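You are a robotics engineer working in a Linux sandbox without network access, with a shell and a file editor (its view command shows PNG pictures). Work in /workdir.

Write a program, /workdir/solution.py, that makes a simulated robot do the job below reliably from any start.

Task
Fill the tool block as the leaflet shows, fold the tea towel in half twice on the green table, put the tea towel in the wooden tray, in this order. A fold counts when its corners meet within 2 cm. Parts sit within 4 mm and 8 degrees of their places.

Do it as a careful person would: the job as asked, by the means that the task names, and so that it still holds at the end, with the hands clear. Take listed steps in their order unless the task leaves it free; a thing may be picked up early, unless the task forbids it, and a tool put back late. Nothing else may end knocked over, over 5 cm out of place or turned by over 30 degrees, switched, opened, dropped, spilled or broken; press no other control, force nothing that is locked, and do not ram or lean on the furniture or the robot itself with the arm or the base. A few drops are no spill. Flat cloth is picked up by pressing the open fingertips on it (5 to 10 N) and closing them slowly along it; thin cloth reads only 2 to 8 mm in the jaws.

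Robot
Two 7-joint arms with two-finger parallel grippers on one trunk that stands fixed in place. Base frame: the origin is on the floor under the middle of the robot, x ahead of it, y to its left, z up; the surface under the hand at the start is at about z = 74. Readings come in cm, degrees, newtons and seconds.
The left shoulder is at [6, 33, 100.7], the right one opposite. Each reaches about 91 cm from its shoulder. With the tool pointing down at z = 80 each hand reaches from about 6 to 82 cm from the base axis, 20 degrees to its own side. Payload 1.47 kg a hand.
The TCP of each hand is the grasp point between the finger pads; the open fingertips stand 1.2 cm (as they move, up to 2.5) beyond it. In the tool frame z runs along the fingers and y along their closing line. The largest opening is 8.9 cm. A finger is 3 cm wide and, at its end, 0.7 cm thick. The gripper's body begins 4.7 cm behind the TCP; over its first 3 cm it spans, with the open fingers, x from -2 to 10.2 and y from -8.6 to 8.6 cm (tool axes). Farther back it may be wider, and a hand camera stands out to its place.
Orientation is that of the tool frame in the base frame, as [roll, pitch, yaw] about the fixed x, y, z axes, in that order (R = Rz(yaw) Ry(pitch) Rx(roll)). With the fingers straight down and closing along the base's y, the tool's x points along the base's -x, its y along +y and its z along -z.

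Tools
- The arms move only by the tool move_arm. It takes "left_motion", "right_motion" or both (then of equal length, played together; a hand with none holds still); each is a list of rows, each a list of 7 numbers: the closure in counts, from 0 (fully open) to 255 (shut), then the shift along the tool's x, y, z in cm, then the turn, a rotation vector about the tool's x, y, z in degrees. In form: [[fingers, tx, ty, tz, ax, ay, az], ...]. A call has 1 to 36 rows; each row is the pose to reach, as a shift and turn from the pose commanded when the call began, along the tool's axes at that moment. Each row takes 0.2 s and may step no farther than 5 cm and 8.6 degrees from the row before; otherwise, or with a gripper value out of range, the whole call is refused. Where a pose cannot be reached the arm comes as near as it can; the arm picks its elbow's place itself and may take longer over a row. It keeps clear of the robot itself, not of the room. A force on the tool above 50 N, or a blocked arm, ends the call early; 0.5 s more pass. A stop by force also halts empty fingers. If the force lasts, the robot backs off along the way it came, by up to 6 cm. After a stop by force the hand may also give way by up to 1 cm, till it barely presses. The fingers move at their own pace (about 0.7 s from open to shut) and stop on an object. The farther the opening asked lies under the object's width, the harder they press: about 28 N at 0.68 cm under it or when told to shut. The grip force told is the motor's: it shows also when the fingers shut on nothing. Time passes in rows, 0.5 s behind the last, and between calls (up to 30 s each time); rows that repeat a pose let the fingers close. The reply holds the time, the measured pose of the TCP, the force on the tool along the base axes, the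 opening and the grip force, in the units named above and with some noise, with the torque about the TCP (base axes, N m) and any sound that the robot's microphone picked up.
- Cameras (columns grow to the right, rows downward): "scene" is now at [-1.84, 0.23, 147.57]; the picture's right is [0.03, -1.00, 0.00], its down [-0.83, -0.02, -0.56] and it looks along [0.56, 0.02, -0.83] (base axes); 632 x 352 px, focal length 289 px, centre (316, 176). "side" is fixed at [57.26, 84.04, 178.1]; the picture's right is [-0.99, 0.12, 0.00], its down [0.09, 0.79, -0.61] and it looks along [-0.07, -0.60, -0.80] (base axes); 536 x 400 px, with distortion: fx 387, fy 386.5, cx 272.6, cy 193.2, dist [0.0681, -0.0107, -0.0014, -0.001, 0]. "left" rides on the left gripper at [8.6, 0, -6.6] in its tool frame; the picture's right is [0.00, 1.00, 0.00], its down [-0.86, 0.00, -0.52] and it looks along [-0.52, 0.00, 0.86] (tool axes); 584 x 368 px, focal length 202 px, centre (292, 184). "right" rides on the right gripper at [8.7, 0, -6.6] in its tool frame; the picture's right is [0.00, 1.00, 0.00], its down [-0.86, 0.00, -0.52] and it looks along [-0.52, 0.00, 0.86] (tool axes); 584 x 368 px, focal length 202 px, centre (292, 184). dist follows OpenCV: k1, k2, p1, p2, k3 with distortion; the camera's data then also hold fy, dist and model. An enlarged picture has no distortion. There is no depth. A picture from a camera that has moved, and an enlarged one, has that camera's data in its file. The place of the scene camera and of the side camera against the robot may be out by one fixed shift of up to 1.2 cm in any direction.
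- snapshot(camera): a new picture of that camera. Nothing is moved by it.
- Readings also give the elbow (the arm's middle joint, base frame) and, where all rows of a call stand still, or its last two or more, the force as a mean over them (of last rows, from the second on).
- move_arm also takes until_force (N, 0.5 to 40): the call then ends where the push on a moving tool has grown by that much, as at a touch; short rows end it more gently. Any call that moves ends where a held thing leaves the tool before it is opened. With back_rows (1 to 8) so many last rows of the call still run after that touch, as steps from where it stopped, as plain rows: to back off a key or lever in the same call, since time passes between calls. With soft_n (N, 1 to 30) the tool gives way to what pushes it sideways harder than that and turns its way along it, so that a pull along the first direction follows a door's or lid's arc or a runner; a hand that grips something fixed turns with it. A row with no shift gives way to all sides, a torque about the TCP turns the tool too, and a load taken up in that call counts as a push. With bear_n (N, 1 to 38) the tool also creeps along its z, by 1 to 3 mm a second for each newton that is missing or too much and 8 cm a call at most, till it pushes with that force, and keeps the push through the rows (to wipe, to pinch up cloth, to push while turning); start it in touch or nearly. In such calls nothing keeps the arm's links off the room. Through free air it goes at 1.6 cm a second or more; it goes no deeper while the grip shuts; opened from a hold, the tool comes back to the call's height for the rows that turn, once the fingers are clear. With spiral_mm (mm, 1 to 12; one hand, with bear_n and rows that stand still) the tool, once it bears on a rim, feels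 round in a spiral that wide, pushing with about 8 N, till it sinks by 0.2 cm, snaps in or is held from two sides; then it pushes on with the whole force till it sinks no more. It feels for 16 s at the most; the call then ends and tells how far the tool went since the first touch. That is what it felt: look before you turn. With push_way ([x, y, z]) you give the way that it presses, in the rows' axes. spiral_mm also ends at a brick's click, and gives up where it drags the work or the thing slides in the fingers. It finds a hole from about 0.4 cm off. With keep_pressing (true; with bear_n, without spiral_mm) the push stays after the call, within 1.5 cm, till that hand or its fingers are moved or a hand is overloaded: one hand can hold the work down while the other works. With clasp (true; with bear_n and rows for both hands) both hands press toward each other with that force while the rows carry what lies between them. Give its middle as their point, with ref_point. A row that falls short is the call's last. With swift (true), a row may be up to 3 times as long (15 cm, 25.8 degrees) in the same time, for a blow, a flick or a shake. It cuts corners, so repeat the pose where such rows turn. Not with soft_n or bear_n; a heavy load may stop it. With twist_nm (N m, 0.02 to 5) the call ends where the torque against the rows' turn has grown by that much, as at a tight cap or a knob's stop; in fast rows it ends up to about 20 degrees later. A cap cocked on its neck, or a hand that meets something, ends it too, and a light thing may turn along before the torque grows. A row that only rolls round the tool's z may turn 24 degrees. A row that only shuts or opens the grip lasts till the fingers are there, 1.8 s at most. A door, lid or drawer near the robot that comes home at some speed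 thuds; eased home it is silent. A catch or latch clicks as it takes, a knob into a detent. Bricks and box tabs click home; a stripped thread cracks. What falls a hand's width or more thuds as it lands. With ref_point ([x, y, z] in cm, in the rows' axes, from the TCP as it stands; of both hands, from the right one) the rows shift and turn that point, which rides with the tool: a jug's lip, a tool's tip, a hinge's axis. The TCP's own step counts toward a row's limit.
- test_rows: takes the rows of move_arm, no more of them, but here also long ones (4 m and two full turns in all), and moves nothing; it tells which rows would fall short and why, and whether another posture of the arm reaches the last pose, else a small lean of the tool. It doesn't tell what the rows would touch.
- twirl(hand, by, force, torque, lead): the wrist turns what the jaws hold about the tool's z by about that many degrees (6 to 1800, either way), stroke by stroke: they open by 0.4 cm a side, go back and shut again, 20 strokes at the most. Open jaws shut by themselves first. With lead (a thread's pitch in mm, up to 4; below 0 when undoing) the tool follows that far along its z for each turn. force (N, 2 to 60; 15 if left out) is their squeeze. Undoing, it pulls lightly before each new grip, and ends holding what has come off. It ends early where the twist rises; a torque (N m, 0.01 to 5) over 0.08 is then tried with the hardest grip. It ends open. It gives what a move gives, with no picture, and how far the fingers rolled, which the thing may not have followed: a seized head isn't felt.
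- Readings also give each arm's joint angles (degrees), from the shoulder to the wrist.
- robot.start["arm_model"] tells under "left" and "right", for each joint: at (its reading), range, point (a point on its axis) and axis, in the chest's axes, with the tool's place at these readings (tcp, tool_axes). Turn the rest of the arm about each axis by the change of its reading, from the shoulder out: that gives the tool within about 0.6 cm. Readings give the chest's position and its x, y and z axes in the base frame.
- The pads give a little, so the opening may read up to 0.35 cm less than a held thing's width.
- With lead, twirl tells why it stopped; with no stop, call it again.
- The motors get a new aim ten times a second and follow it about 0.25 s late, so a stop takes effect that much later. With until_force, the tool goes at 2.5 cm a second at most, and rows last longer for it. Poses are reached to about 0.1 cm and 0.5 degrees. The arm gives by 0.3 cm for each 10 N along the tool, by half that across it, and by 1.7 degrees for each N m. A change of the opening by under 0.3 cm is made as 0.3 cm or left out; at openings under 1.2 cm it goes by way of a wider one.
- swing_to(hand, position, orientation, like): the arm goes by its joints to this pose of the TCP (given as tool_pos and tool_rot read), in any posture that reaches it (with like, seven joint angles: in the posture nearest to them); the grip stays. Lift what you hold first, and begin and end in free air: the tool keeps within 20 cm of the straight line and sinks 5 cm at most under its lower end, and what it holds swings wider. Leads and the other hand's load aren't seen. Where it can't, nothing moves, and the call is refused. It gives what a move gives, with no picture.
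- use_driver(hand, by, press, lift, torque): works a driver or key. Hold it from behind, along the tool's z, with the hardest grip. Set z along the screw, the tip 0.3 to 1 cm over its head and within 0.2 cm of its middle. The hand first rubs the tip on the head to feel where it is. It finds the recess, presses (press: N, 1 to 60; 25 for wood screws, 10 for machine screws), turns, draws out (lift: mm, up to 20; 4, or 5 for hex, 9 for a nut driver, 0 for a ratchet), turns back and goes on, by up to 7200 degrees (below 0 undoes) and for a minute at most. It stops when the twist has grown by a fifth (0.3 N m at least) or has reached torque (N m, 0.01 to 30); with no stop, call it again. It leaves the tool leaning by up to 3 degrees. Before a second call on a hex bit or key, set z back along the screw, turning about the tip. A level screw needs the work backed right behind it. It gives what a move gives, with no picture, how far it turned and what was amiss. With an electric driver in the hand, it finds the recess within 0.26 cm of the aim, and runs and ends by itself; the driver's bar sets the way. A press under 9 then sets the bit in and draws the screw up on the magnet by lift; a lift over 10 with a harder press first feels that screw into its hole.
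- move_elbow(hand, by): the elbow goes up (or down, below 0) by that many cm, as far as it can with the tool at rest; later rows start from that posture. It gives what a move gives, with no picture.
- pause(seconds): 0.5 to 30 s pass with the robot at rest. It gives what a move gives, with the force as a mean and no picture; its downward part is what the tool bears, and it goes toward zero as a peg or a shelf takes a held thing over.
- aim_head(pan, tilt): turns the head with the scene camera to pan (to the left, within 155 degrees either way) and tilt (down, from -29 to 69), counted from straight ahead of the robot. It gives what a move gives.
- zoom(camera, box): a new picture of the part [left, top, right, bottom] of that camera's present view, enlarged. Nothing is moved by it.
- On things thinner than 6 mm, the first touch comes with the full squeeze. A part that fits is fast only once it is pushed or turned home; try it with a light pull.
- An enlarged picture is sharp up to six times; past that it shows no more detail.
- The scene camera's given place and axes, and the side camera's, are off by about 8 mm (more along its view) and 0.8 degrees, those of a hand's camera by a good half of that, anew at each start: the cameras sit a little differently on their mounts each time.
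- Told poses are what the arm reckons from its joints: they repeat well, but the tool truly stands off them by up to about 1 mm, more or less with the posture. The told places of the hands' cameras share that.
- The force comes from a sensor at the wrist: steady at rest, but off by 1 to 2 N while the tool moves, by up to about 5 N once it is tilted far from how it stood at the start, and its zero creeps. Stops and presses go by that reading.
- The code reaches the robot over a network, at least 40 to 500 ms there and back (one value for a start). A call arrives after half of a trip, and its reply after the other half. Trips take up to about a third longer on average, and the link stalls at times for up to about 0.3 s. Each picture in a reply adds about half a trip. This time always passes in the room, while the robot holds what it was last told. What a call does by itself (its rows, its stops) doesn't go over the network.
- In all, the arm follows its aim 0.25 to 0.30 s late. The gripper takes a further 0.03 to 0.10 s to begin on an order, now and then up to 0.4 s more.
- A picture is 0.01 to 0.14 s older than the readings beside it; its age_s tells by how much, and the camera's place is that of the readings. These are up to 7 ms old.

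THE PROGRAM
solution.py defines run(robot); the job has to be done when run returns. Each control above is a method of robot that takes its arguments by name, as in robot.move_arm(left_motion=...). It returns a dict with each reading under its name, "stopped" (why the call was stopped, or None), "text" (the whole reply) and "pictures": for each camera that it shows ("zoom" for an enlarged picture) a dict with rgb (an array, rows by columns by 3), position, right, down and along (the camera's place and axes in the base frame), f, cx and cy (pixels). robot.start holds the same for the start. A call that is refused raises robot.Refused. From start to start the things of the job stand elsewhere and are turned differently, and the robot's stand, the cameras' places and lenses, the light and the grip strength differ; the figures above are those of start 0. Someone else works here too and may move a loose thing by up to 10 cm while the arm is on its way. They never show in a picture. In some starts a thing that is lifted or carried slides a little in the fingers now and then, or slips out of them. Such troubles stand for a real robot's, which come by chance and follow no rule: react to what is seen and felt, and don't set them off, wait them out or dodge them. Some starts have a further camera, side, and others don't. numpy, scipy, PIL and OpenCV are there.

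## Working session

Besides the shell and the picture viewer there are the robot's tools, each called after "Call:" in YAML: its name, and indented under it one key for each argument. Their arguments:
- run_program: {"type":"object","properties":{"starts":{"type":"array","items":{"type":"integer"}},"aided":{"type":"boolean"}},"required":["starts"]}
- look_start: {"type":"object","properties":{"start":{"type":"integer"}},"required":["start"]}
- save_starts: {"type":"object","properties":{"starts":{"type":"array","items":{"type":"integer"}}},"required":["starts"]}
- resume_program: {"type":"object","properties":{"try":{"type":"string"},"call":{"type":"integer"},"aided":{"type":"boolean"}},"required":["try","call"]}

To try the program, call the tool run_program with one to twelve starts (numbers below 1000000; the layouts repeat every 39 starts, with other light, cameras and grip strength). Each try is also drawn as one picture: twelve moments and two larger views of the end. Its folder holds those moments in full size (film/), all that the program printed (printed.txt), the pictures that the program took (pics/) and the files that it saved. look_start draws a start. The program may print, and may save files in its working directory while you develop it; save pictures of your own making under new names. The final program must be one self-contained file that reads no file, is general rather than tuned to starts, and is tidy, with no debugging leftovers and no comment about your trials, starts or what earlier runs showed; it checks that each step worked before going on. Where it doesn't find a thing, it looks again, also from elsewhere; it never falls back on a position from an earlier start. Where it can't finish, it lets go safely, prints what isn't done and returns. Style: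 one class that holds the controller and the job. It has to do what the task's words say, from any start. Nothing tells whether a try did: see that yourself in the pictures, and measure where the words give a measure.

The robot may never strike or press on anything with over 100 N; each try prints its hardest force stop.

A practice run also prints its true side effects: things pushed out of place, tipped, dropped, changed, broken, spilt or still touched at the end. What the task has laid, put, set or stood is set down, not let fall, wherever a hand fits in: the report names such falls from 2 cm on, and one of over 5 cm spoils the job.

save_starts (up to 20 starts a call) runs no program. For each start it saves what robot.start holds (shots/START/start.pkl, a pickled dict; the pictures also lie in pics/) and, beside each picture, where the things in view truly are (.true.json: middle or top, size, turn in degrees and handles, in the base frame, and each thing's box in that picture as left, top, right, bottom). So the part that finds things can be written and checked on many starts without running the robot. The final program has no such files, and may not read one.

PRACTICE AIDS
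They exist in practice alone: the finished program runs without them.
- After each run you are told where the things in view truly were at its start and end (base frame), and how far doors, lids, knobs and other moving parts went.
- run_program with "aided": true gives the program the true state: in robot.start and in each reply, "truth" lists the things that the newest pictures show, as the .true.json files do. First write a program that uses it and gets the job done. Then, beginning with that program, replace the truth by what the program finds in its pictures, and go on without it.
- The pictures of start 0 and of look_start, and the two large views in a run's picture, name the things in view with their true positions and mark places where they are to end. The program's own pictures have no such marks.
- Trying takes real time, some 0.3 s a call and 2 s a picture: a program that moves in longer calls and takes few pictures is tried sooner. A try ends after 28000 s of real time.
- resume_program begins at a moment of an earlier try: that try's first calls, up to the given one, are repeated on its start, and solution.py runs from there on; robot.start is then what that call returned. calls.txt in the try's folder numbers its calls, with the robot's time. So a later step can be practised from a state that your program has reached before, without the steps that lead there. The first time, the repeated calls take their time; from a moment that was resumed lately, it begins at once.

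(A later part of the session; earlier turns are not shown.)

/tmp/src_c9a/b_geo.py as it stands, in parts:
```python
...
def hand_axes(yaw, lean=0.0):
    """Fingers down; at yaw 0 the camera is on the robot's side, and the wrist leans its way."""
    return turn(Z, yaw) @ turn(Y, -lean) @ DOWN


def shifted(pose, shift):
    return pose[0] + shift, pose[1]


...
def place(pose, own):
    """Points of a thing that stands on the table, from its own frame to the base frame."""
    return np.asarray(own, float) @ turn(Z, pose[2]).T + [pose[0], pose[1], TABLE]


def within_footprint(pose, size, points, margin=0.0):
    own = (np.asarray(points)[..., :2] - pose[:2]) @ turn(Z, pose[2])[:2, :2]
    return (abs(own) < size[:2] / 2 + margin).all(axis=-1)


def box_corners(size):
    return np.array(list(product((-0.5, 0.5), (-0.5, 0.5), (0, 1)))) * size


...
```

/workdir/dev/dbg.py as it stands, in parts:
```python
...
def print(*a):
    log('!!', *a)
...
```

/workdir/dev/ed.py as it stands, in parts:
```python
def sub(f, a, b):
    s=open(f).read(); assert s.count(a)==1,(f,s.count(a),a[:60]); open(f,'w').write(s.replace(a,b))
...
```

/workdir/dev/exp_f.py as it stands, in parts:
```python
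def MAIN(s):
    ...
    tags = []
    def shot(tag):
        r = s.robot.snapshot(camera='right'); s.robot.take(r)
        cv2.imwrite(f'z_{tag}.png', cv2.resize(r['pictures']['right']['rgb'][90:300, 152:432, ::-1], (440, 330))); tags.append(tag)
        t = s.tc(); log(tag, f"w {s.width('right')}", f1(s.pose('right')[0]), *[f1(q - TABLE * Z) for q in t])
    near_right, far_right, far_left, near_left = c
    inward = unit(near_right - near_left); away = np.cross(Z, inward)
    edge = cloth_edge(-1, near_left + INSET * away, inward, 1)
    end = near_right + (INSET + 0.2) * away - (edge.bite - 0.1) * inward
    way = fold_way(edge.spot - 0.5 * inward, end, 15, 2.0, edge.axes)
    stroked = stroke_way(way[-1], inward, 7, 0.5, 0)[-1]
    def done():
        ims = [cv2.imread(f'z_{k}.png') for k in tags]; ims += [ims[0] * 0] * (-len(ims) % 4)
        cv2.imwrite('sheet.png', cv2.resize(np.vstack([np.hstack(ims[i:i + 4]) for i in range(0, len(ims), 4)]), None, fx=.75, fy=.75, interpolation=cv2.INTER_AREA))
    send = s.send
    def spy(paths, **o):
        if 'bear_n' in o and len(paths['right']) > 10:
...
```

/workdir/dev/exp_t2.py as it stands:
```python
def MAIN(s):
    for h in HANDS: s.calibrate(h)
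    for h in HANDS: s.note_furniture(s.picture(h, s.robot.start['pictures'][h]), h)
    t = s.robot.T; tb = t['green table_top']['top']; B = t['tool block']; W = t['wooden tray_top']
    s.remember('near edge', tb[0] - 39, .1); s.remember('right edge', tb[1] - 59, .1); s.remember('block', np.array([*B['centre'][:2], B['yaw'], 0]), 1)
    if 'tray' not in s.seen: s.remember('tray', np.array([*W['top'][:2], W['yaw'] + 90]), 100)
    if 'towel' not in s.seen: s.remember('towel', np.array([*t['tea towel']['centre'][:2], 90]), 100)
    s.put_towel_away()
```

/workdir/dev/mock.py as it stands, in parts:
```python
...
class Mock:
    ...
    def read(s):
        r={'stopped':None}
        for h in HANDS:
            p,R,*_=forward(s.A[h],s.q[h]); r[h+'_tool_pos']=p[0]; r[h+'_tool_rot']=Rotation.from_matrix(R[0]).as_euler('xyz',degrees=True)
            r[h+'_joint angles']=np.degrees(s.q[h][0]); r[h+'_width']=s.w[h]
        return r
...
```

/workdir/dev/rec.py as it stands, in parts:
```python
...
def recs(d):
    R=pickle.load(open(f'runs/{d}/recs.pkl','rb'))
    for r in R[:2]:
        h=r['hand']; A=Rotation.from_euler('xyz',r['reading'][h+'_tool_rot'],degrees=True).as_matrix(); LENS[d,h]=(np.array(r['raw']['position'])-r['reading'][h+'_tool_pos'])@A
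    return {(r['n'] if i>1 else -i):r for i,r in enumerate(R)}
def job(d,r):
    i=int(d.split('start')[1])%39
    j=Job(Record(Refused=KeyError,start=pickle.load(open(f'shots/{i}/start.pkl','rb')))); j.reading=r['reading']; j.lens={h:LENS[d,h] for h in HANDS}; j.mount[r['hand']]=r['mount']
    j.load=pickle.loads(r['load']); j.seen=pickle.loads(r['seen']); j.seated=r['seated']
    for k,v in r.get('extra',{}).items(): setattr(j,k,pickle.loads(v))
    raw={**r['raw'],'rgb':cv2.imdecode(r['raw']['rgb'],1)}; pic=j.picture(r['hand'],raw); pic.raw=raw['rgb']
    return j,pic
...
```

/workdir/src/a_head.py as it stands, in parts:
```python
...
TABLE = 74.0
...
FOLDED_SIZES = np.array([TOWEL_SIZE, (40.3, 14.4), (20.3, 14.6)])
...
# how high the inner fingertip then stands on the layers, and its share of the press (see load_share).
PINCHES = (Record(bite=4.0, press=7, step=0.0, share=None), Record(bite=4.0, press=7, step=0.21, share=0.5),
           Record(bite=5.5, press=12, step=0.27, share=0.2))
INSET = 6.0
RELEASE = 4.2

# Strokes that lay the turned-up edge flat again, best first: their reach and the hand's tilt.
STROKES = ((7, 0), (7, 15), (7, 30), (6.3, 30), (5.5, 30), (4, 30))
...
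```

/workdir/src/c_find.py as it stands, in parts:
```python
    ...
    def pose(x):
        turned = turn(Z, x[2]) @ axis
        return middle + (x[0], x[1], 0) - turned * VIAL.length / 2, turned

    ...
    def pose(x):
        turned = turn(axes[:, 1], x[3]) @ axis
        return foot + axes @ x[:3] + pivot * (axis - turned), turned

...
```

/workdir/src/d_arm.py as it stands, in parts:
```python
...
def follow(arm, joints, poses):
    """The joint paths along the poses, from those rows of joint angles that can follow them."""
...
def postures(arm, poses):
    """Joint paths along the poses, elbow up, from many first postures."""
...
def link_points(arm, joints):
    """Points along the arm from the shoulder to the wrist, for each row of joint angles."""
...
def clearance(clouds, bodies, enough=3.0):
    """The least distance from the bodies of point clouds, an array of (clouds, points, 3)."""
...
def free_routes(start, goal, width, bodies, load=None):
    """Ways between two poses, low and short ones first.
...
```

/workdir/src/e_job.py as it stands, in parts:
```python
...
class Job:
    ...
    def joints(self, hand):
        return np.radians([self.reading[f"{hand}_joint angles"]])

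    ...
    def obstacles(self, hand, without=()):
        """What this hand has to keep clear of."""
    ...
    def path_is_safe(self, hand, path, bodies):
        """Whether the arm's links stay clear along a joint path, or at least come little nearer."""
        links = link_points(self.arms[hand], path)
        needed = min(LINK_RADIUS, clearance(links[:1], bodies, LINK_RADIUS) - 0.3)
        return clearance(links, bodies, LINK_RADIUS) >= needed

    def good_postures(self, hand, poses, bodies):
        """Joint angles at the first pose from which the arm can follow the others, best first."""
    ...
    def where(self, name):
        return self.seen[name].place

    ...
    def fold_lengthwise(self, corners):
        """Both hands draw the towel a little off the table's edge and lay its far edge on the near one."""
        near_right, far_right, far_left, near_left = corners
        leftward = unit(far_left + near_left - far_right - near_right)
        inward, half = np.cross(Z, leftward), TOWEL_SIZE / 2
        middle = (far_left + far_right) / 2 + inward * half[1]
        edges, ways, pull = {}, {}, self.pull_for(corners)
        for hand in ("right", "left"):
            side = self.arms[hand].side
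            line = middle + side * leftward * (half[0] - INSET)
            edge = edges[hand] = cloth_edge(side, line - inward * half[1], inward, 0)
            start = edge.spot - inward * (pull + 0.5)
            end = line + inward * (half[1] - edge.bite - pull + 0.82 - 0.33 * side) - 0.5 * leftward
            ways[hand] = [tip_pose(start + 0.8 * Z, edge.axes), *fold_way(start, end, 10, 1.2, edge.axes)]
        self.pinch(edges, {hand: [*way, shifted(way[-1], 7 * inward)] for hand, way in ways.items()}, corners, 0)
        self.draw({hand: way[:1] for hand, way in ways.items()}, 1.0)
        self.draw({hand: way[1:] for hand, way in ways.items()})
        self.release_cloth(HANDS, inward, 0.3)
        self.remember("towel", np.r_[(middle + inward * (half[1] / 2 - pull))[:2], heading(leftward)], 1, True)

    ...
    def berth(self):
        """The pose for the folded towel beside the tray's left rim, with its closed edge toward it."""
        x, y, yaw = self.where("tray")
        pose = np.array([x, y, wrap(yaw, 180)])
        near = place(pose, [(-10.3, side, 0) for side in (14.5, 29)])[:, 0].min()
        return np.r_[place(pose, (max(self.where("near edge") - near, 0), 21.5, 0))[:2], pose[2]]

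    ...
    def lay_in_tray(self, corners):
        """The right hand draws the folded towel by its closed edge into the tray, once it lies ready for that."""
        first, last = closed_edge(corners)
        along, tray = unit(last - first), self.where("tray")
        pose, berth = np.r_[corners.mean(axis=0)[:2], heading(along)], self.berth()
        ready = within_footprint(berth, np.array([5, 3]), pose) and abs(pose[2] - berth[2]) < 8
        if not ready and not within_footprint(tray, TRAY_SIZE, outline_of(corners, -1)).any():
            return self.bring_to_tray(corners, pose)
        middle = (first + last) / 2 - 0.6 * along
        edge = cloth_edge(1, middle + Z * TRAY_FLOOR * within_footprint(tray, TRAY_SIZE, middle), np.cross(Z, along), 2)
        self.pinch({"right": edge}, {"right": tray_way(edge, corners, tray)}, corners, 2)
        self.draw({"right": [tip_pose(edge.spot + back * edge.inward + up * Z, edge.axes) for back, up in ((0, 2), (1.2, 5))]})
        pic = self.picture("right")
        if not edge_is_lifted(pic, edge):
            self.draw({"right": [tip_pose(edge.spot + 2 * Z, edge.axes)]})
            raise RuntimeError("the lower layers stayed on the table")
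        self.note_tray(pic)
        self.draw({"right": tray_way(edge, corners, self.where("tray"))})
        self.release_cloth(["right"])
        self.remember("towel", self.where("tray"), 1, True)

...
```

View /workdir/view/a.png

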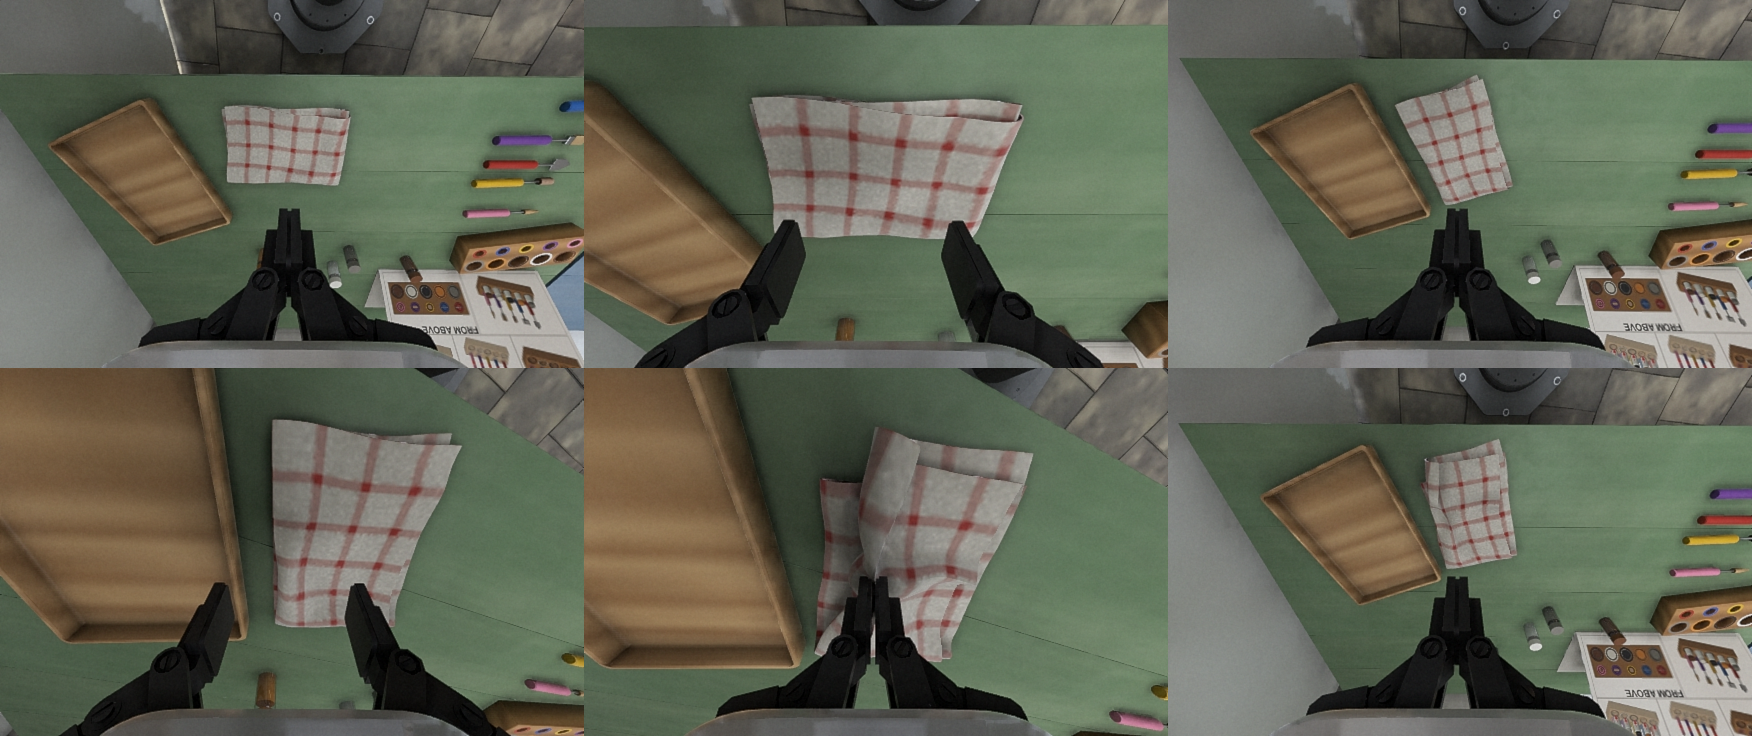

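```bash
cd /workdir; cat dev/rec.py dev/ed.py; sed -n 86,116p src/d_arm.py; sed -n 224,264p src/d_arm.py; tail -12 runs/049_start15669/log.txt | cut -c1-200; tail -22 runs/049_start15669/calls.txt | tr '\n' ';'
```

```text
import sys,pickle
sys.path.insert(0,'/workdir/dev'); from build import source
exec(source())
np.set_printoptions(precision=2,suppress=True,linewidth=200)
LEN = dict(red=15.2, blue=14.2, yellow=14.2, purple=14.8, pink=15.0)
TNAME = {c: ('little ' + n if c in TOOLS else n) for c, n in NAMES.items()}
LENS={}
def recs(d):
    R=pickle.load(open(f'runs/{d}/recs.pkl','rb'))
    for r in R[:2]:
        h=r['hand']; A=Rotation.from_euler('xyz',r['reading'][h+'_tool_rot'],degrees=True).as_matrix(); LENS[d,h]=(np.array(r['raw']['position'])-r['reading'][h+'_tool_pos'])@A
    return {(r['n'] if i>1 else -i):r for i,r in enumerate(R)}
def job(d,r):
    i=int(d.split('start')[1])%39
    j=Job(Record(Refused=KeyError,start=pickle.load(open(f'shots/{i}/start.pkl','rb')))); j.reading=r['reading']; j.lens={h:LENS[d,h] for h in HANDS}; j.mount[r['hand']]=r['mount']
    j.load=pickle.loads(r['load']); j.seen=pickle.loads(r['seen']); j.seated=r['seated']
    for k,v in r.get('extra',{}).items(): setattr(j,k,pickle.loads(v))
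    raw={**r['raw'],'rgb':cv2.imdecode(r['raw']['rgb'],1)}; pic=j.picture(r['hand'],raw); pic.raw=raw['rgb']
    return j,pic
def true_part(r,c):
    t=r['truth'][TNAME[c]]
    if t['tilt']>45:
        u=turn(Z,t['yaw']-90)@X; return t['centre']-u*LEN.get(c,6)/2+Z*.05*(c in TOOLS),u
    return t['centre']-Z*LEN.get(c,6)/2,Z
def crop(pic,centre,half,k,marks=()):
    u,v=np.round(centre).astype(int); M=np.array([[k,0,k*(half-u)],[0,k,k*(half-v)]],float)
    im=cv2.warpAffine(pic.raw,M,(2*half*k,2*half*k),flags=cv2.INTER_CUBIC)
    for pts,col in marks:
        for p in project(pic,pts): cv2.circle(im,tuple(np.round((M@[*p,1])*16).astype(int)),16,col,-1,cv2.LINE_AA,4)
    return im
def show(ims,cols=3):
    h=max(i.shape[0] for i in ims); w=max(i.shape[1] for i in ims)
    ims=[cv2.copyMakeBorder(i,0,h-i.shape[0],0,w-i.shape[1],0) for i in ims]; ims+=[0*ims[0]]*(-len(ims)%cols)
    cv2.imwrite('view/a.png',np.vstack([np.hstack(ims[i:i+cols]) for i in range(0,len(ims),cols)])[...,::-1])
def sub(f, a, b):
    s=open(f).read(); assert s.count(a)==1,(f,s.count(a),a[:60]); open(f,'w').write(s.replace(a,b))
def between(f, a, b, new):
    s=open(f).read(); i=s.index(a); j=s.index(b,i); open(f,'w').write(s[:i]+new+s[j:])
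A,B,C,D,E,G,M='src/a_head.py','src/b_geo.py','src/c_find.py','src/d_arm.py','src/e_job.py','dev/dbg.py','dev/mock.py'


def dense(poses, step, degrees):
    return [poses[0]] + [pose for a, b in zip(poses, poses[1:]) for pose in between(a, b, step, degrees)]


def clearance(clouds, bodies, enough=3.0):
    """The least distance from the bodies of point clouds, an array of (clouds, points, 3)."""
    middles = clouds.mean(axis=1)
    sizes = np.linalg.norm(clouds - middles[:, None], axis=2).max(axis=1)
    centres, extents = np.array([body.centre for body in bodies]), [body.extent for body in bodies]
    gaps = (np.linalg.norm(middles[:, None] - centres, axis=2) - sizes[:, None]).min(axis=0) - extents
    for body in compress(bodies, gaps < enough):
        near = distance_to(body, middles) - sizes < enough
        if near.any():
            enough = min(enough, distance_to(body, clouds[near]).min())
    return enough


def hand_clearance(poses, width, bodies, load=None):
    """How clear of the bodies the hand stays on its way through the poses, with a load if given."""
    pieces = hand_pieces(round(width, 1))
    groups = [np.vstack([pieces[k] for k in group]) for group in ((0, 1, 2, 6, 7, 8), (3, 4, 5, 9, 10, 11), (12, 13), (14, 15, 16))]
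    if load is not None:
        groups.append(part_points(load.colour, load.foot, load.axis))
    positions, axes = map(np.array, zip(*dense(poses, 1.0, 4)))
    least = 3.0
    for points in groups:
        least = clearance(positions[:, None] + points @ axes.transpose(0, 2, 1), bodies, least)
    return least

def free_routes(start, goal, width, bodies, load=None):
    """Ways between two poses, low and short ones first.

    They keep the hand well clear of the bodies, except on its way straight up and straight down.
    """
    def room(*poses):
        return hand_clearance(poses, width, bodies, load)

    leaving, arriving = (min(0.3, room(pose) - 0.15) for pose in (start, goal))
    if norm(start[0] - goal[0]) < 2.5 and room(start, goal) > min(leaving, arriving):
        yield [goal]
    lowest, inward = min(start[0][2], goal[0][2]), unit((35 - start[0][0], -start[0][1], 0))
    choices = product((0, 2, 4, 6.5, 9, 12, 16, 20, 25), ((0, 0), (7, 0), (15, 0), (0, 6)))
    for rise, (back, away) in sorted(choices, key=lambda c: c[0] + 0.8 * c[1][0] + 3 * c[1][1]):
        first, last = (shifted(pose, max(lowest + rise - pose[0][2], 0) * Z) for pose in (start, goal))
        first = shifted(first, away * inward)
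        middle = shifted(between(first, last, 1, 1, 2)[0], -back * X)
        if room(first, middle, last) > 1.2 and room(start, first) > leaving and room(last, goal) > arriving:
            yield [first, middle, last, goal]


def split_route(route, distance):
    """A route from its first pose on, in two parts; the second begins so far from its end."""
    for k in range(1, len(route)):
        for pose in between(route[k - 1], route[k], 1, 180):
            if norm(pose[0] - route[-1][0]) < distance:
                return [*route[1:k], pose], route[k:]
    return route[1:], []


def viewpoints():
    """The round of viewpoints without end, each time a little different."""
    chance = np.random.default_rng(0)
    yield from VIEWPOINTS
    for hand, *view in cycle(VIEWPOINTS):
        yield hand, *(view + chance.uniform(-1, 1, 4) * (6, 8, 4, 30))


def perch(pose):
    """A place in free air near the robot, from which the arm can change its posture."""
    return np.clip(pose[0], (36, -36, TABLE + 30), (50, 42, TABLE + 30)), pose[1]
[17 p4 t40]  drawn [2.7 0.  2.9 0. ] 4.9
[25 p5 t62] towel folds 1 sides [14.  40.8 14.3 39.9] err [-0.   0.4  0.  -0.2] miss [0.2 0.6 0.7] [-0.2 -0.3  0.4]
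[34 p6 t87]  pinch [-0.02, 1.0, 0.38] [0.76]
[41 p7 t107] towel folds 2 sides [14.4 20.6 14.3 20.3] miss [0.1 0.5 0.2] [-0.2 -0.5  0.4] [-0.1  0.4  1.4] MAX 1.46 tray err [ 0.2 -0.3  0.3] off [ 10.4 -24.6]
   [47] stopped: stopped in row 3 (right hand): the held thing left the tool; the commanded pose is now the measured one
[51 p9 t130] towel folds 2 sides [20.8 14.3 20.8 13.8] miss [ 0.5 -0.1  0.2] [-0.5  0.2  0.3] [0.5 0.2 1.4] MAX 1.50 tray err [ 0.  -0.3  0.3] off [ -0.3 -21.7]
[53 p9 t134]  swing right [-0.  0.  0. -0.  0.  0. -0.]
[60 p10 t151]  pinch [-0.33, -0.15] [1.12]
!! Trying again: the right hand has no clear way.
!! Trying again: the right hand has no clear way.
[70 p12 t176] towel folds 2 sides [20.1 14.3 20.3 13.7] miss [0.18 0.61 0.2 ] [ 0.11 -0.3   0.3 ] [-0.13  1.    1.  ] MAX 1.49 tray err [ 0.  -0.1  0.3] off [0.2 1. ]
[70 p12 t176] END real 504 cpu 8
49 124.8 s move_arm;50 129.6 s move_arm;51 130.1 s snapshot;52 132.8 s move_arm;53 134.5 s swing_to;54 137.3 s move_arm;55 137.7 s snapshot;56 139.8 s move_arm;57 142.2 s move_arm;58 143.6 s move_arm;59 145.9 s move_arm;60 150.8 s move_arm;61 153.0 s move_arm;62 153.4 s snapshot;63 158.8 s move_arm;64 161.8 s move_arm;65 163.5 s move_arm;66 165.1 s move_arm;67 169.2 s move_arm;68 173.2 s move_arm;69 175.5 s move_arm;70 175.9 s snapshot;
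```

```bash
cd /workdir; cat > /tmp/t.py <<'E'
exec(open('dev/rec.py').read())
d='049_start15669'; R=recs(d); print(list(R))
j,pic=job(d,R[62]); print({k:v.place for k,v in j.seen.items()})
tray=j.where('tray'); p,ax=j.pose('right'); print(p,np.degrees(j.joints('right')))
end=(np.r_[place(tray,(0,-2.4,0))[:2],TABLE+12],ax)
path=follow(j.arms['right'],j.joints('right'),[(p,ax),shifted(end,-7*Z),end])
q=list(path)[0][-1]; print(np.degrees(q),end[0])
j.reading=dict(j.reading); j.reading['right_joint angles']=np.degrees(q); j.reading['right_tool_pos']=end[0]; j.reading['right_width']=0
x,y=tray[:2]
spot=np.array([max(x-4,33),np.clip(y,j.where('right edge')+25,15),TABLE+27]); goal=(spot,hand_axes(0)); print(spot)
b=j.obstacles('right')
rs=list(islice(free_routes(end,goal,0,b),6)); print(len(rs))
for r in rs:
    ps=list(follow(j.arms['right'],j.joints('right'),[end,*r])); print(len(ps), [ (j.path_is_safe('right',p,b), clearance(link_points(j.arms['right'],p),b,9), clearance(link_points(j.arms['right'],p[:1]),b,9)) for p in ps])
print(len(list(j.good_postures('right',[goal],b))), len(list(postures(j.arms['right'],[goal]))))
print(R[70]['reading']['right_tool_pos'],R[70]['reading']['right_joint angles'])
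E
python /tmp/t.py; sed -n 45,86p src/d_arm.py
```

```text
[0, -1, 8, 13, 25, 27, 41, 43, 51, 55, 62, 70]
{'right edge': -54.0, 'block': array([ 60.5,  49.2, -72. ,   0. ]), 'towel': array([ 47.95, -12.11,  -3.3 ]), 'tray': array([ 46.62, -34.06,  -1.68]), 'near edge': 27.5}
[ 46.74 -12.4   80.86] [[  38.6   12.4  -11.8  130.8    4.3   37.3 -154.3]]
[-113.88    7.56  109.22  138.82  -10.26   44.35 -175.  ] [ 46.55 -36.46  86.  ]
[ 42.62 -29.   101.  ]
6
1 [(np.False_, np.float64(6.6454448604743845), 9)]
1 [(np.True_, np.float64(6.848441496581103), 9)]
1 [(np.True_, np.float64(6.907386415458291), 9)]
1 [(np.False_, np.float64(3.7496933232856406), 9)]
1 [(np.True_, np.float64(6.926440601782701), 9)]
1 [(np.False_, np.float64(3.7151609963243217), 9)]
34 42
[42.19, -29.04, 100.99] [-118.0, 33.5, 134.7, 130.4, -24.0, 75.8, -151.7]


def ease(arm, path):
    """How well a joint path keeps off the joints' limits, stretched poses and a low elbow."""
    tcp, _, points, axes = forward(arm, path)
    room = np.degrees(np.minimum(path - arm.limits[:, 0], arm.limits[:, 1] - path).min())
    weakest = np.linalg.svd(jacobian(tcp, points, axes), compute_uv=False).min()
    return min(room, 25) / 2 + 150 * min(weakest, 0.3) + (points[:, 3, 2] - points[:, 0, 2]).min()


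def follow(arm, joints, poses):
    """The joint paths along the poses, from those rows of joint angles that can follow them."""
    paths = joints[:, None]
    for pose in dense(poses, 3, 6)[1:]:
        joints, good = inverse(arm, paths[:, -1], pose, 5)
        good &= abs(joints - paths[:, -1]).max(axis=1) < 0.9
        good &= joints[:, 3] > np.minimum(STRETCHED, paths[:, -1, 3] - 0.01)
        paths = np.concatenate([paths, joints[:, None]], axis=1)[good]
        if not len(paths):
            break
    return paths


def postures(arm, poses):
    """Joint paths along the poses, elbow up, from many first postures."""
    way = -arm.side * np.radians(heading(poses[0][0] - arm.points[0]))
    seeds = np.array([(way - swivel, -0.3, swivel, 1.8, wrist, 1.3, roll) for swivel, wrist, roll in
                      product(np.radians(np.arange(-90, 91, 30)), (-0.8, 0.8), (-2.2, 0, 2.2))])
    joints, good = inverse(arm, seeds, poses[0], 25)
    good &= joints[:, 3] > STRETCHED
    return follow(arm, joints[good], poses) if good.any() else []


def link_points(arm, joints):
    """Points along the arm from the shoulder to the wrist, for each row of joint angles."""
    _, rotation, points, axes = forward(arm, joints)
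    forearm = points[:, 4] + axes[:, 4] * ((points[:, 3] - points[:, 4]) * axes[:, 4]).sum(axis=1, keepdims=True)
    wrist = [points[:, 6] - back * rotation[:, :, 2] for back in (9.7, 5.0)]
    corners = [points[:, 1], points[:, 2], points[:, 3], forearm, points[:, 4], *wrist]
    return np.concatenate([np.linspace(a, b, n + 1, axis=1)[:, 1:] for a, b, n in
                           zip(corners, corners[1:], (4, 1, 1, 6, 2, 1))], axis=1)
```

```bash
cd /workdir; cp -r src /tmp/src_c10a; python - <<'E'
exec(open('dev/ed.py').read())
sub(A,"Record(bite=4.0, press=7, step=0.21, share=0.5)","Record(bite=3.4, press=7, step=0.21, share=0.5)")
sub(A,"RELEASE = 4.2\n","RELEASE = 4.2\nBERTH = 22.5\n")
sub(E,"pull + 0.82 - 0.33 * side) - 0.5 * leftward","pull + 0.95 - 0.5 * side) - 0.85 * leftward")
sub(E,"end = near_right + (INSET + 0.2) * away - (edge.bite - 0.1) * inward","end = near_right + (INSET - 0.3) * away - (edge.bite + 0.35) * inward")
sub(E,"""        near = place(pose, [(-10.3, side, 0) for side in (14.5, 29)])[:, 0].min()
        return np.r_[place(pose, (max(self.where("near edge") - near, 0), 21.5, 0))[:2], pose[2]]""","""        near = place(pose, box_corners((*FOLDED_SIZES[2], 0)) + BERTH * Y)[:, 0].min()
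        return np.r_[place(pose, (max(self.where("near edge") - near, 0), BERTH, 0))[:2], pose[2]]""")
sub(E,"within_footprint(berth, np.array([5, 3]), pose)","within_footprint(berth, np.array([5, 2.4]), pose)")
E
sed -n 46,61p src/b_geo.py; python dev/build.py dev/dbg.py dev/exp_t2.py
```

```text
def place(pose, own):
    """Points of a thing that stands on the table, from its own frame to the base frame."""
    return np.asarray(own, float) @ turn(Z, pose[2]).T + [pose[0], pose[1], TABLE]


def within_footprint(pose, size, points, margin=0.0):
    own = (np.asarray(points)[..., :2] - pose[:2]) @ turn(Z, pose[2])[:2, :2]
    return (abs(own) < size[:2] / 2 + margin).all(axis=-1)


def box_corners(size):
    return np.array(list(product((-0.5, 0.5), (-0.5, 0.5), (0, 1)))) * size


2218 lines
```

Call:
run_program:
  starts: [19502,19503,19504,19507,19509,19511,19518,19537]
  aided: true

```text
start 19502: the program ran to its end; ended at 174 s after 83 calls; force stops 0; side effects: none; picture: runs/057_start19502/film.png
truly, at the start (base frame, cm): tool block middle [65.3, 22.3, 76.0], turned 103.0 degrees; little spade middle [45.7, 26.6, 74.7], turned -180.0 degrees; little rake middle [35.3, 26.4, 74.7], turned -177.0 degrees; little tamper middle [50.3, 22.1, 74.7], turned -178.0 degrees; little brush middle [41.5, 24.7, 74.7], turned 180.0 degrees; little dibber middle [54.3, 25.5, 74.7], turned 178.0 degrees; gravel vial middle [78.7, -5.7, 77.0], turned 32.0 degrees; sand vial middle [69.5, 1.7, 77.0], turned -156.0 degrees; charcoal vial middle [82.8, -12.8, 77.0], turned 34.0 degrees; chalk vial middle [68.8, -6.5, 77.0], turned -101.0 degrees; bark vial middle [73.6, -11.4, 77.0], turned -171.0 degrees; tea towel middle [50.3, -14.3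, 74.1], its own corners [[35.9, -35.0, 74.1], [64.0, -34.7, 74.1], [64.1, 5.6, 74.1], [36.0, 5.3, 74.1]], 100% lying open; green table top [71.5, -10.0, 74.0], turned 90.0 degrees; wooden tray top [59.2, -47.8, 74.5], turned 91.0 degrees; wooden tray middle [59.2, -47.8, 75.4], turned -89.0 degrees
truly, at the end (base frame, cm): tool block middle [65.3, 22.3, 76.0], turned 103.0 degrees; little spade middle [45.7, 26.6, 74.7], turned -180.0 degrees; little rake middle [35.3, 26.4, 74.7], turned -177.0 degrees; little tamper middle [50.3, 22.1, 74.7], turned -178.0 degrees; little brush middle [41.5, 24.7, 74.7], turned 180.0 degrees; little dibber middle [54.3, 25.5, 74.7], turned 178.0 degrees; gravel vial middle [78.7, -5.7, 77.0], turned 32.0 degrees; sand vial middle [69.5, 1.7, 77.0], turned -156.0 degrees; charcoal vial middle [82.8, -12.8, 77.0], turned 34.0 degrees; chalk vial middle [68.8, -6.5, 77.0], turned -101.0 degrees; bark vial middle [73.6, -11.4, 77.0], turned -171.0 degrees; tea towel middle [59.1, -48.0, 75.1], its own corners [[49.3, -40.7, 74.6], [49.6, -41.6, 74.8], [49.2, -41.6, 74.9], [50.5, -42.3, 75.7]], 26% lying open; green table top [71.5, -10.0, 74.0], turned 90.0 degrees; wooden tray top [59.2, -47.8, 74.5], turned 91.0 degrees; wooden tray middle [59.2, -47.8, 75.4], turned -89.0 degrees; folded yellow t-shirt middle [56.5, 66.8, 77.1], turned -89.0 degrees

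start 19503: the program ran to its end; ended at 179 s after 90 calls; force stops 0; side effects: none; picture: runs/057_start19503/film.png
truly, at the start (base frame, cm): tool block middle [58.9, 38.8, 76.0], turned 89.0 degrees; little spade middle [39.8, 30.2, 74.7], turned 179.0 degrees; little rake middle [29.9, 28.4, 74.7], turned 175.0 degrees; little tamper middle [44.9, 25.0, 74.7], turned 173.0 degrees; little brush middle [35.4, 26.5, 74.7], turned -178.0 degrees; little dibber middle [50.7, 29.0, 74.7], turned -172.0 degrees; gravel vial middle [62.2, 1.9, 77.0], turned -78.0 degrees; sand vial middle [67.8, -1.5, 77.0], turned -147.0 degrees; charcoal vial middle [82.6, -4.2, 77.0], turned -131.0 degrees; chalk vial middle [67.8, 6.8, 77.0], turned 26.0 degrees; bark vial middle [77.4, -16.7, 77.0], turned 26.0 degrees; tea towel middle [45.1, -10.2, 74.1], its own corners [[30.1, -30.5, 74.1], [58.2, -31.0, 74.1], [59.4, 9.3, 74.1], [31.3, 9.7, 74.1]], 100% lying open; green table top [66.5, -5.0, 74.0], turned 90.0 degrees; wooden tray top [57.0, -43.2, 74.5], turned 79.0 degrees; wooden tray middle [57.0, -43.2, 75.4], turned -101.0 degrees
truly, at the end (base frame, cm): tool block middle [58.9, 38.8, 76.0], turned 89.0 degrees; little spade middle [39.8, 30.2, 74.7], turned 179.0 degrees; little rake middle [29.9, 28.4, 74.7], turned 175.0 degrees; little tamper middle [44.9, 25.0, 74.7], turned 173.0 degrees; little brush middle [35.4, 26.5, 74.7], turned -178.0 degrees; little dibber middle [50.7, 29.0, 74.7], turned -172.0 degrees; gravel vial middle [62.3, 1.7, 77.0], turned -78.0 degrees; sand vial middle [67.8, -1.5, 77.0], turned -147.0 degrees; charcoal vial middle [82.6, -4.2, 77.0], turned -131.0 degrees; chalk vial middle [67.8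, 6.8, 77.0], turned 26.0 degrees; bark vial middle [77.4, -16.7, 77.0], turned 26.0 degrees; tea towel middle [57.6, -39.5, 75.7], its own corners [[61.1, -24.9, 74.1], [60.9, -25.4, 74.3], [51.6, -34.1, 76.7], [50.9, -35.1, 76.1]], 34% lying open; green table top [66.5, -5.0, 74.0], turned 90.0 degrees; wooden tray top [57.0, -43.2, 74.5], turned 79.0 degrees; wooden tray middle [57.0, -43.2, 75.4], turned -101.0 degrees; folded yellow t-shirt middle [51.5, 71.8, 77.1], turned -89.0 degrees

start 19504: the program ran to its end; ended at 192 s after 89 calls; force stops 0; side effects: none; picture: runs/057_start19504/film.png
truly, at the start (base frame, cm): tool block middle [54.5, 37.8, 76.0], turned 87.0 degrees; little spade middle [34.8, 27.3, 74.7], turned -178.0 degrees; little rake middle [26.6, 23.7, 74.7], turned 172.0 degrees; little tamper middle [40.1, 21.5, 74.7], turned -173.0 degrees; little brush middle [31.1, 26.4, 74.7], turned -180.0 degrees; little dibber middle [45.2, 22.4, 74.7], turned -173.0 degrees; gravel vial middle [67.9, 1.4, 77.0], turned -177.0 degrees; sand vial middle [57.4, -9.7, 77.0], turned -55.0 degrees; charcoal vial middle [62.7, -11.6, 77.0], turned -173.0 degrees; chalk vial middle [59.9, 7.2, 77.0], turned 33.0 degrees; bark vial middle [61.5, -2.4, 77.0], turned -97.0 degrees; tea towel middle [37.3, -9.1, 74.1], its own corners [[23.1, -30.0, 74.1], [51.3, -29.3, 74.1], [50.8, 10.9, 74.1], [22.7, 10.3, 74.1]], 100% lying open; green table top [61.5, -5.0, 74.0], turned 90.0 degrees; wooden tray top [39.9, -47.5, 74.5], turned 107.0 degrees; tool block leaflet middle [76.2, 30.0, 87.3], turned -85.0 degrees; wooden tray middle [39.9, -47.5, 75.4], turned -73.0 degrees
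truly, at the end (base frame, cm): tool block middle [54.5, 37.8, 76.0], turned 87.0 degrees; little spade middle [34.8, 27.3, 74.7], turned -178.0 degrees; little rake middle [26.6, 23.7, 74.7], turned 172.0 degrees; little tamper middle [40.1, 21.5, 74.7], turned -173.0 degrees; little brush middle [31.1, 26.4, 74.7], turned -180.0 degrees; little dibber middle [45.2, 22.4, 74.7], turned -173.0 degrees; gravel vial middle [67.9, 1.4, 77.0], turned -177.0 degrees; sand vial middle [57.4, -9.7, 77.0], turned -55.0 degrees; charcoal vial middle [62.7, -11.6, 77.0], turned -173.0 degrees; chalk vial middle [59.9, 7.2, 77.0], turned 33.0 degrees; bark vial middle [61.5, -2.4, 77.0], turned -97.0 degrees; tea towel middle [35.7, -41.6, 76.3], its own corners [[31.9, -25.1, 74.1], [32.2, -25.9, 75.3], [27.2, -45.6, 74.6], [28.8, -45.7, 75.0]], 28% lying open; green table top [61.5, -5.0, 74.0], turned 90.0 degrees; wooden tray top [39.9, -47.5, 74.5], turned 107.0 degrees; wooden tray middle [39.9, -47.5, 75.4], turned -73.0 degrees; folded yellow t-shirt middle [46.5, 71.8, 77.1], turned -89.0 degrees

start 19507: the program ran to its end; ended at 154 s after 60 calls; force stops 0; side effects: none; picture: runs/057_start19507/film.png
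truly, at the start (base frame, cm): tool block middle [56.3, 49.5, 76.0], turned -86.0 degrees; little spade middle [35.4, 37.5, 74.7], turned 174.0 degrees; little rake middle [25.7, 35.6, 74.7], turned -172.0 degrees; little tamper middle [40.4, 38.9, 74.7], turned -174.0 degrees; little brush middle [30.6, 37.1, 74.7], turned -180.0 degrees; little dibber middle [45.2, 42.4, 74.7], turned -174.0 degrees; gravel vial middle [41.7, 25.2, 77.0], turned 176.0 degrees; sand vial middle [64.5, 14.1, 77.0], turned 98.0 degrees; charcoal vial middle [63.8, 2.5, 77.0], turned 99.0 degrees; chalk vial middle [63.7, 24.9, 77.0], turned -23.0 degrees; bark vial middle [32.3, 24.8, 77.0], turned 144.0 degrees; tea towel middle [40.9, 0.1, 74.1], its own corners [[26.1, -20.4, 74.1], [54.2, -20.6, 74.1], [55.0, 19.7, 74.1], [26.9, 19.9, 74.1]], 100% lying open; green table top [61.5, 5.0, 74.0], turned 90.0 degrees; wooden tray top [44.4, -36.8, 74.5], turned 63.0 degrees
truly, at the end (base frame, cm): tool block middle [56.3, 49.5, 76.0], turned -86.0 degrees; little spade middle [35.4, 37.5, 74.7], turned 174.0 degrees; little rake middle [25.7, 35.6, 74.7], turned -172.0 degrees; little tamper middle [40.4, 38.9, 74.7], turned -174.0 degrees; little brush middle [30.6, 37.1, 74.7], turned -180.0 degrees; little dibber middle [45.2, 42.4, 74.7], turned -174.0 degrees; gravel vial middle [41.7, 25.2, 77.0], turned 176.0 degrees; sand vial middle [64.5, 14.1, 77.0], turned 98.0 degrees; charcoal vial middle [63.8, 2.5, 77.0], turned 99.0 degrees; chalk vial middle [63.7, 24.9, 77.0], turned -23.0 degrees; bark vial middle [32.3, 24.8, 77.0], turned 144.0 degrees; tea towel middle [44.2, -35.9, 75.2], its own corners [[39.0, -25.6, 74.6], [39.0, -26.2, 74.8], [38.0, -25.7, 74.9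], [37.7, -26.8, 75.8]], 26% lying open; green table top [61.5, 5.0, 74.0], turned 90.0 degrees; wooden tray top [44.4, -36.8, 74.5], turned 63.0 degrees; wooden tray middle [44.4, -36.8, 75.4], turned -117.0 degrees; folded yellow t-shirt middle [46.5, 81.8, 77.1], turned -89.0 degrees

start 19509: the program ran to its end; ended at 146 s after 62 calls; force stops 0; side effects: none; picture: runs/057_start19509/film.png
truly, at the start (base frame, cm): tool block middle [60.3, 35.1, 76.0], turned -74.0 degrees; little spade middle [40.0, 28.2, 74.7], turned 178.0 degrees; little rake middle [30.0, 33.2, 74.7], turned -178.0 degrees; little tamper middle [44.2, 36.5, 74.7], turned 176.0 degrees; little brush middle [35.8, 32.8, 74.7], turned -177.0 degrees; little dibber middle [49.4, 34.8, 74.7], turned 177.0 degrees; gravel vial middle [63.7, 14.2, 77.0], turned 160.0 degrees; sand vial middle [63.3, -3.7, 77.0], turned -52.0 degrees; charcoal vial middle [64.0, 6.7, 77.0], turned -58.0 degrees; chalk vial middle [79.2, -14.1, 77.0], turned -163.0 degrees; bark vial middle [70.2, 1.3, 77.0], turned -109.0 degrees; tea towel middle [43.6, -5.4, 74.1], its own corners [[28.5, -25.7, 74.1], [56.7, -26.2, 74.1], [58.0, 14.0, 74.1], [29.9, 14.6, 74.1]], 100% lying open; green table top [66.5, 0.0, 74.0], turned 90.0 degrees; wooden tray top [53.5, -39.6, 74.5], turned 111.0 degrees; wooden tray middle [53.5, -39.6, 75.4], turned -69.0 degrees
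truly, at the end (base frame, cm): tool block middle [60.3, 35.1, 76.0], turned -74.0 degrees; little spade middle [40.0, 28.2, 74.7], turned 178.0 degrees; little rake middle [30.0, 33.2, 74.7], turned -178.0 degrees; little tamper middle [44.2, 36.5, 74.7], turned 176.0 degrees; little brush middle [35.8, 32.8, 74.7], turned -177.0 degrees; little dibber middle [49.4, 34.8, 74.7], turned 177.0 degrees; gravel vial middle [63.7, 14.2, 77.0], turned 160.0 degrees; sand vial middle [63.3, -3.7, 77.0], turned -52.0 degrees; charcoal vial middle [64.0, 6.7, 77.0], turned -58.0 degrees; chalk vial middle [79.2, -14.1, 77.0], turned -163.0 degrees; bark vial middle [70.2, 1.3, 77.0], turned -109.0 degrees; tea towel middle [52.9, -39.6, 75.2], its own corners [[41.8, -35.9, 74.6], [42.3, -36.1, 74.8], [41.8, -35.9, 75.4], [43.9, -35.7, 75.2]], 26% lying open; green table top [66.5, 0.0, 74.0], turned 90.0 degrees; wooden tray top [53.5, -39.6, 74.5], turned 111.0 degrees; wooden tray middle [53.5, -39.6, 75.4], turned -69.0 degrees; folded yellow t-shirt middle [51.5, 76.8, 77.1], turned -89.0 degrees

start 19511: the program ran to its end; ended at 162 s after 78 calls; force stops 0; side effects: none; picture: runs/057_start19511/film.png
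truly, at the start (base frame, cm): tool block middle [61.7, 39.0, 76.0], turned 101.0 degrees; little spade middle [40.5, 30.6, 74.7], turned -180.0 degrees; little rake middle [30.1, 37.2, 74.7], turned -176.0 degrees; little tamper middle [44.3, 29.8, 74.7], turned -177.0 degrees; little brush middle [35.9, 29.7, 74.7], turned -179.0 degrees; little dibber middle [51.8, 31.9, 74.7], turned -177.0 degrees; gravel vial middle [64.1, 1.5, 77.0], turned -94.0 degrees; sand vial middle [65.2, -19.1, 77.0], turned -141.0 degrees; charcoal vial middle [79.8, -10.1, 77.0], turned -64.0 degrees; chalk vial middle [69.9, -1.9, 77.0], turned -22.0 degrees; bark vial middle [67.7, 16.5, 77.0], turned -131.0 degrees; tea towel middle [44.1, -1.5, 74.1], its own corners [[29.5, -22.1, 74.1], [57.6, -22.0, 74.1], [58.1, 18.2, 74.1], [29.9, 18.2, 74.1]], 100% lying open; green table top [66.5, 0.0, 74.0], turned 90.0 degrees; wooden tray top [45.1, -39.1, 74.5], turned 111.0 degrees
truly, at the end (base frame, cm): tool block middle [61.7, 39.0, 76.0], turned 101.0 degrees; little spade middle [40.5, 30.6, 74.7], turned -180.0 degrees; little rake middle [30.1, 37.2, 74.7], turned -176.0 degrees; little tamper middle [44.3, 29.8, 74.7], turned -177.0 degrees; little brush middle [35.9, 29.7, 74.7], turned -179.0 degrees; little dibber middle [51.8, 31.9, 74.7], turned -177.0 degrees; gravel vial middle [64.1, 1.5, 77.0], turned -94.0 degrees; sand vial middle [65.2, -19.1, 77.0], turned -141.0 degrees; charcoal vial middle [79.8, -10.1, 77.0], turned -64.0 degrees; chalk vial middle [69.9, -1.9, 77.0], turned -22.0 degrees; bark vial middle [67.7, 16.5, 77.0], turned -131.0 degrees; tea towel middle [41.2, -32.8, 76.2], its own corners [[35.5, -15.5, 74.1], [35.8, -16.7, 75.4],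 [33.7, -34.8, 74.6], [34.5, -36.5, 75.7]], 29% lying open; green table top [66.5, 0.0, 74.0], turned 90.0 degrees; wooden tray top [45.1, -39.1, 74.5], turned 111.0 degrees; wooden tray middle [45.1, -39.1, 75.4], turned -69.0 degrees; folded yellow t-shirt middle [51.5, 76.8, 77.1], turned -89.0 degrees

start 19518: the program ran to its end; ended at 185 s after 82 calls; force stops 0; side effects: none; picture: runs/057_start19518/film.png
truly, at the start (base frame, cm): tool block middle [57.6, 38.9, 76.0], turned -99.0 degrees; little spade middle [35.2, 33.2, 74.7], turned -176.0 degrees; little rake middle [25.5, 33.4, 74.7], turned -174.0 degrees; little tamper middle [40.1, 42.6, 74.7], turned 179.0 degrees; little brush middle [30.2, 32.5, 74.7], turned 178.0 degrees; little dibber middle [44.6, 34.2, 74.7], turned 178.0 degrees; gravel vial middle [57.4, 13.6, 77.0], turned 126.0 degrees; sand vial middle [74.5, -0.3, 77.0], turned 2.0 degrees; charcoal vial middle [63.3, 0.3, 77.0], turned 176.0 degrees; chalk vial middle [57.2, 22.3, 77.0], turned -65.0 degrees; bark vial middle [57.3, -1.9, 77.0], turned 106.0 degrees; tea towel middle [37.5, 0.0, 74.1], its own corners [[21.9, -19.8, 74.1], [49.4, -20.7, 76.0], [52.5, 18.9, 74.1], [24.4, 20.3, 74.1]], 100% lying open; green table top [61.5, 5.0, 74.0], turned 90.0 degrees; wooden tray top [52.7, -34.5, 74.5], turned 62.0 degrees; tool block leaflet middle [77.0, 28.3, 87.3], turned -89.0 degrees
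truly, at the end (base frame, cm): tool block middle [57.6, 38.9, 76.0], turned -99.0 degrees; little spade middle [35.2, 33.2, 74.7], turned -176.0 degrees; little rake middle [25.5, 33.4, 74.7], turned -174.0 degrees; little tamper middle [40.1, 42.6, 74.7], turned 179.0 degrees; little brush middle [30.2, 32.5, 74.7], turned 178.0 degrees; little dibber middle [44.6, 34.2, 74.7], turned 178.0 degrees; gravel vial middle [58.6, 13.1, 77.0], turned 106.0 degrees; sand vial middle [74.5, -0.3, 77.0], turned 2.0 degrees; charcoal vial middle [63.4, 0.3, 77.0], turned 176.0 degrees; chalk vial middle [57.2, 22.3, 77.0], turned -65.0 degrees; bark vial middle [61.8, -25.3, 76.9], turned 100.0 degrees; tea towel middle [52.5, -34.3, 75.1], its own corners [[46.5, -24.4, 74.6], [46.9, -24.5, 74.8], [46.3, -24.0, 74.9], [47.5, -24.8, 75.6]], 27% lying open; green table top [61.5, 5.0, 74.0], turned 90.0 degrees; wooden tray top [52.7, -34.6, 74.5], turned 62.0 degrees; wooden tray middle [52.7, -34.6, 75.4], turned -118.0 degrees

start 19537: the program ran to its end; ended at 138 s after 60 calls; force stops 0; side effects: none; picture: runs/057_start19537/film.png
truly, at the start (base frame, cm): tool block middle [56.5, 33.3, 76.0], turned -82.0 degrees; little spade middle [36.4, 30.8, 74.7], turned 176.0 degrees; little rake middle [25.4, 24.5, 74.7], turned 173.0 degrees; little tamper middle [40.9, 30.1, 74.7], turned -175.0 degrees; little brush middle [31.4, 29.9, 74.7], turned 178.0 degrees; little dibber middle [45.3, 27.9, 74.7], turned 177.0 degrees; gravel vial middle [57.5, 14.5, 77.0], turned -120.0 degrees; sand vial middle [70.2, -1.2, 77.0], turned -51.0 degrees; charcoal vial middle [63.6, 6.4, 77.0], turned 156.0 degrees; chalk vial middle [64.0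, 15.2, 77.0], turned -125.0 degrees; bark vial middle [58.4, -12.6, 77.0], turned 137.0 degrees; tea towel middle [37.8, -4.7, 74.1], its own corners [[22.3, -24.6, 74.1], [50.4, -25.8, 74.1], [52.6, 14.4, 74.1], [24.5, 15.6, 74.1]], 100% lying open; green table top [61.5, 0.0, 74.0], turned 90.0 degrees; wooden tray top [44.2, -42.0, 74.5], turned 65.0 degrees; wooden tray middle [44.2, -42.0, 75.4], turned -115.0 degrees; tool block leaflet middle [87.1, 20.3, 87.3], turned -98.0 degrees
truly, at the end (base frame, cm): tool block middle [56.5, 33.3, 76.0], turned -82.0 degrees; little spade middle [36.4, 30.8, 74.7], turned 176.0 degrees; little rake middle [25.4, 24.5, 74.7], turned 173.0 degrees; little tamper middle [40.9, 30.1, 74.7], turned -175.0 degrees; little brush middle [31.4, 29.9, 74.7], turned 178.0 degrees; little dibber middle [45.3, 27.9, 74.7], turned 177.0 degrees; gravel vial middle [57.5, 14.5, 77.0], turned -120.0 degrees; sand vial middle [70.2, -1.2, 77.0], turned -51.0 degrees; charcoal vial middle [63.6, 6.4, 77.0], turned 156.0 degrees; chalk vial middle [64.0, 15.2, 77.0], turned -125.0 degrees; bark vial middle [67.5, -15.4, 75.5], turned -70.0 degrees; tea towel middle [43.5, -42.5, 75.4], its own corners [[37.7, -32.3, 74.6], [37.7, -32.8, 74.8], [37.7, -32.4, 74.9], [38.9, -33.8, 75.7]], 25% lying open; green table top [61.5, 0.0, 74.0], turned 90.0 degrees; wooden tray top [44.2, -42.0, 74.5], turned 65.0 degrees; wooden tray middle [44.2, -42.0, 75.4], turned -115.0 degrees; folded yellow t-shirt middle [46.5, 76.8, 77.1], turned -89.0 degrees
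```

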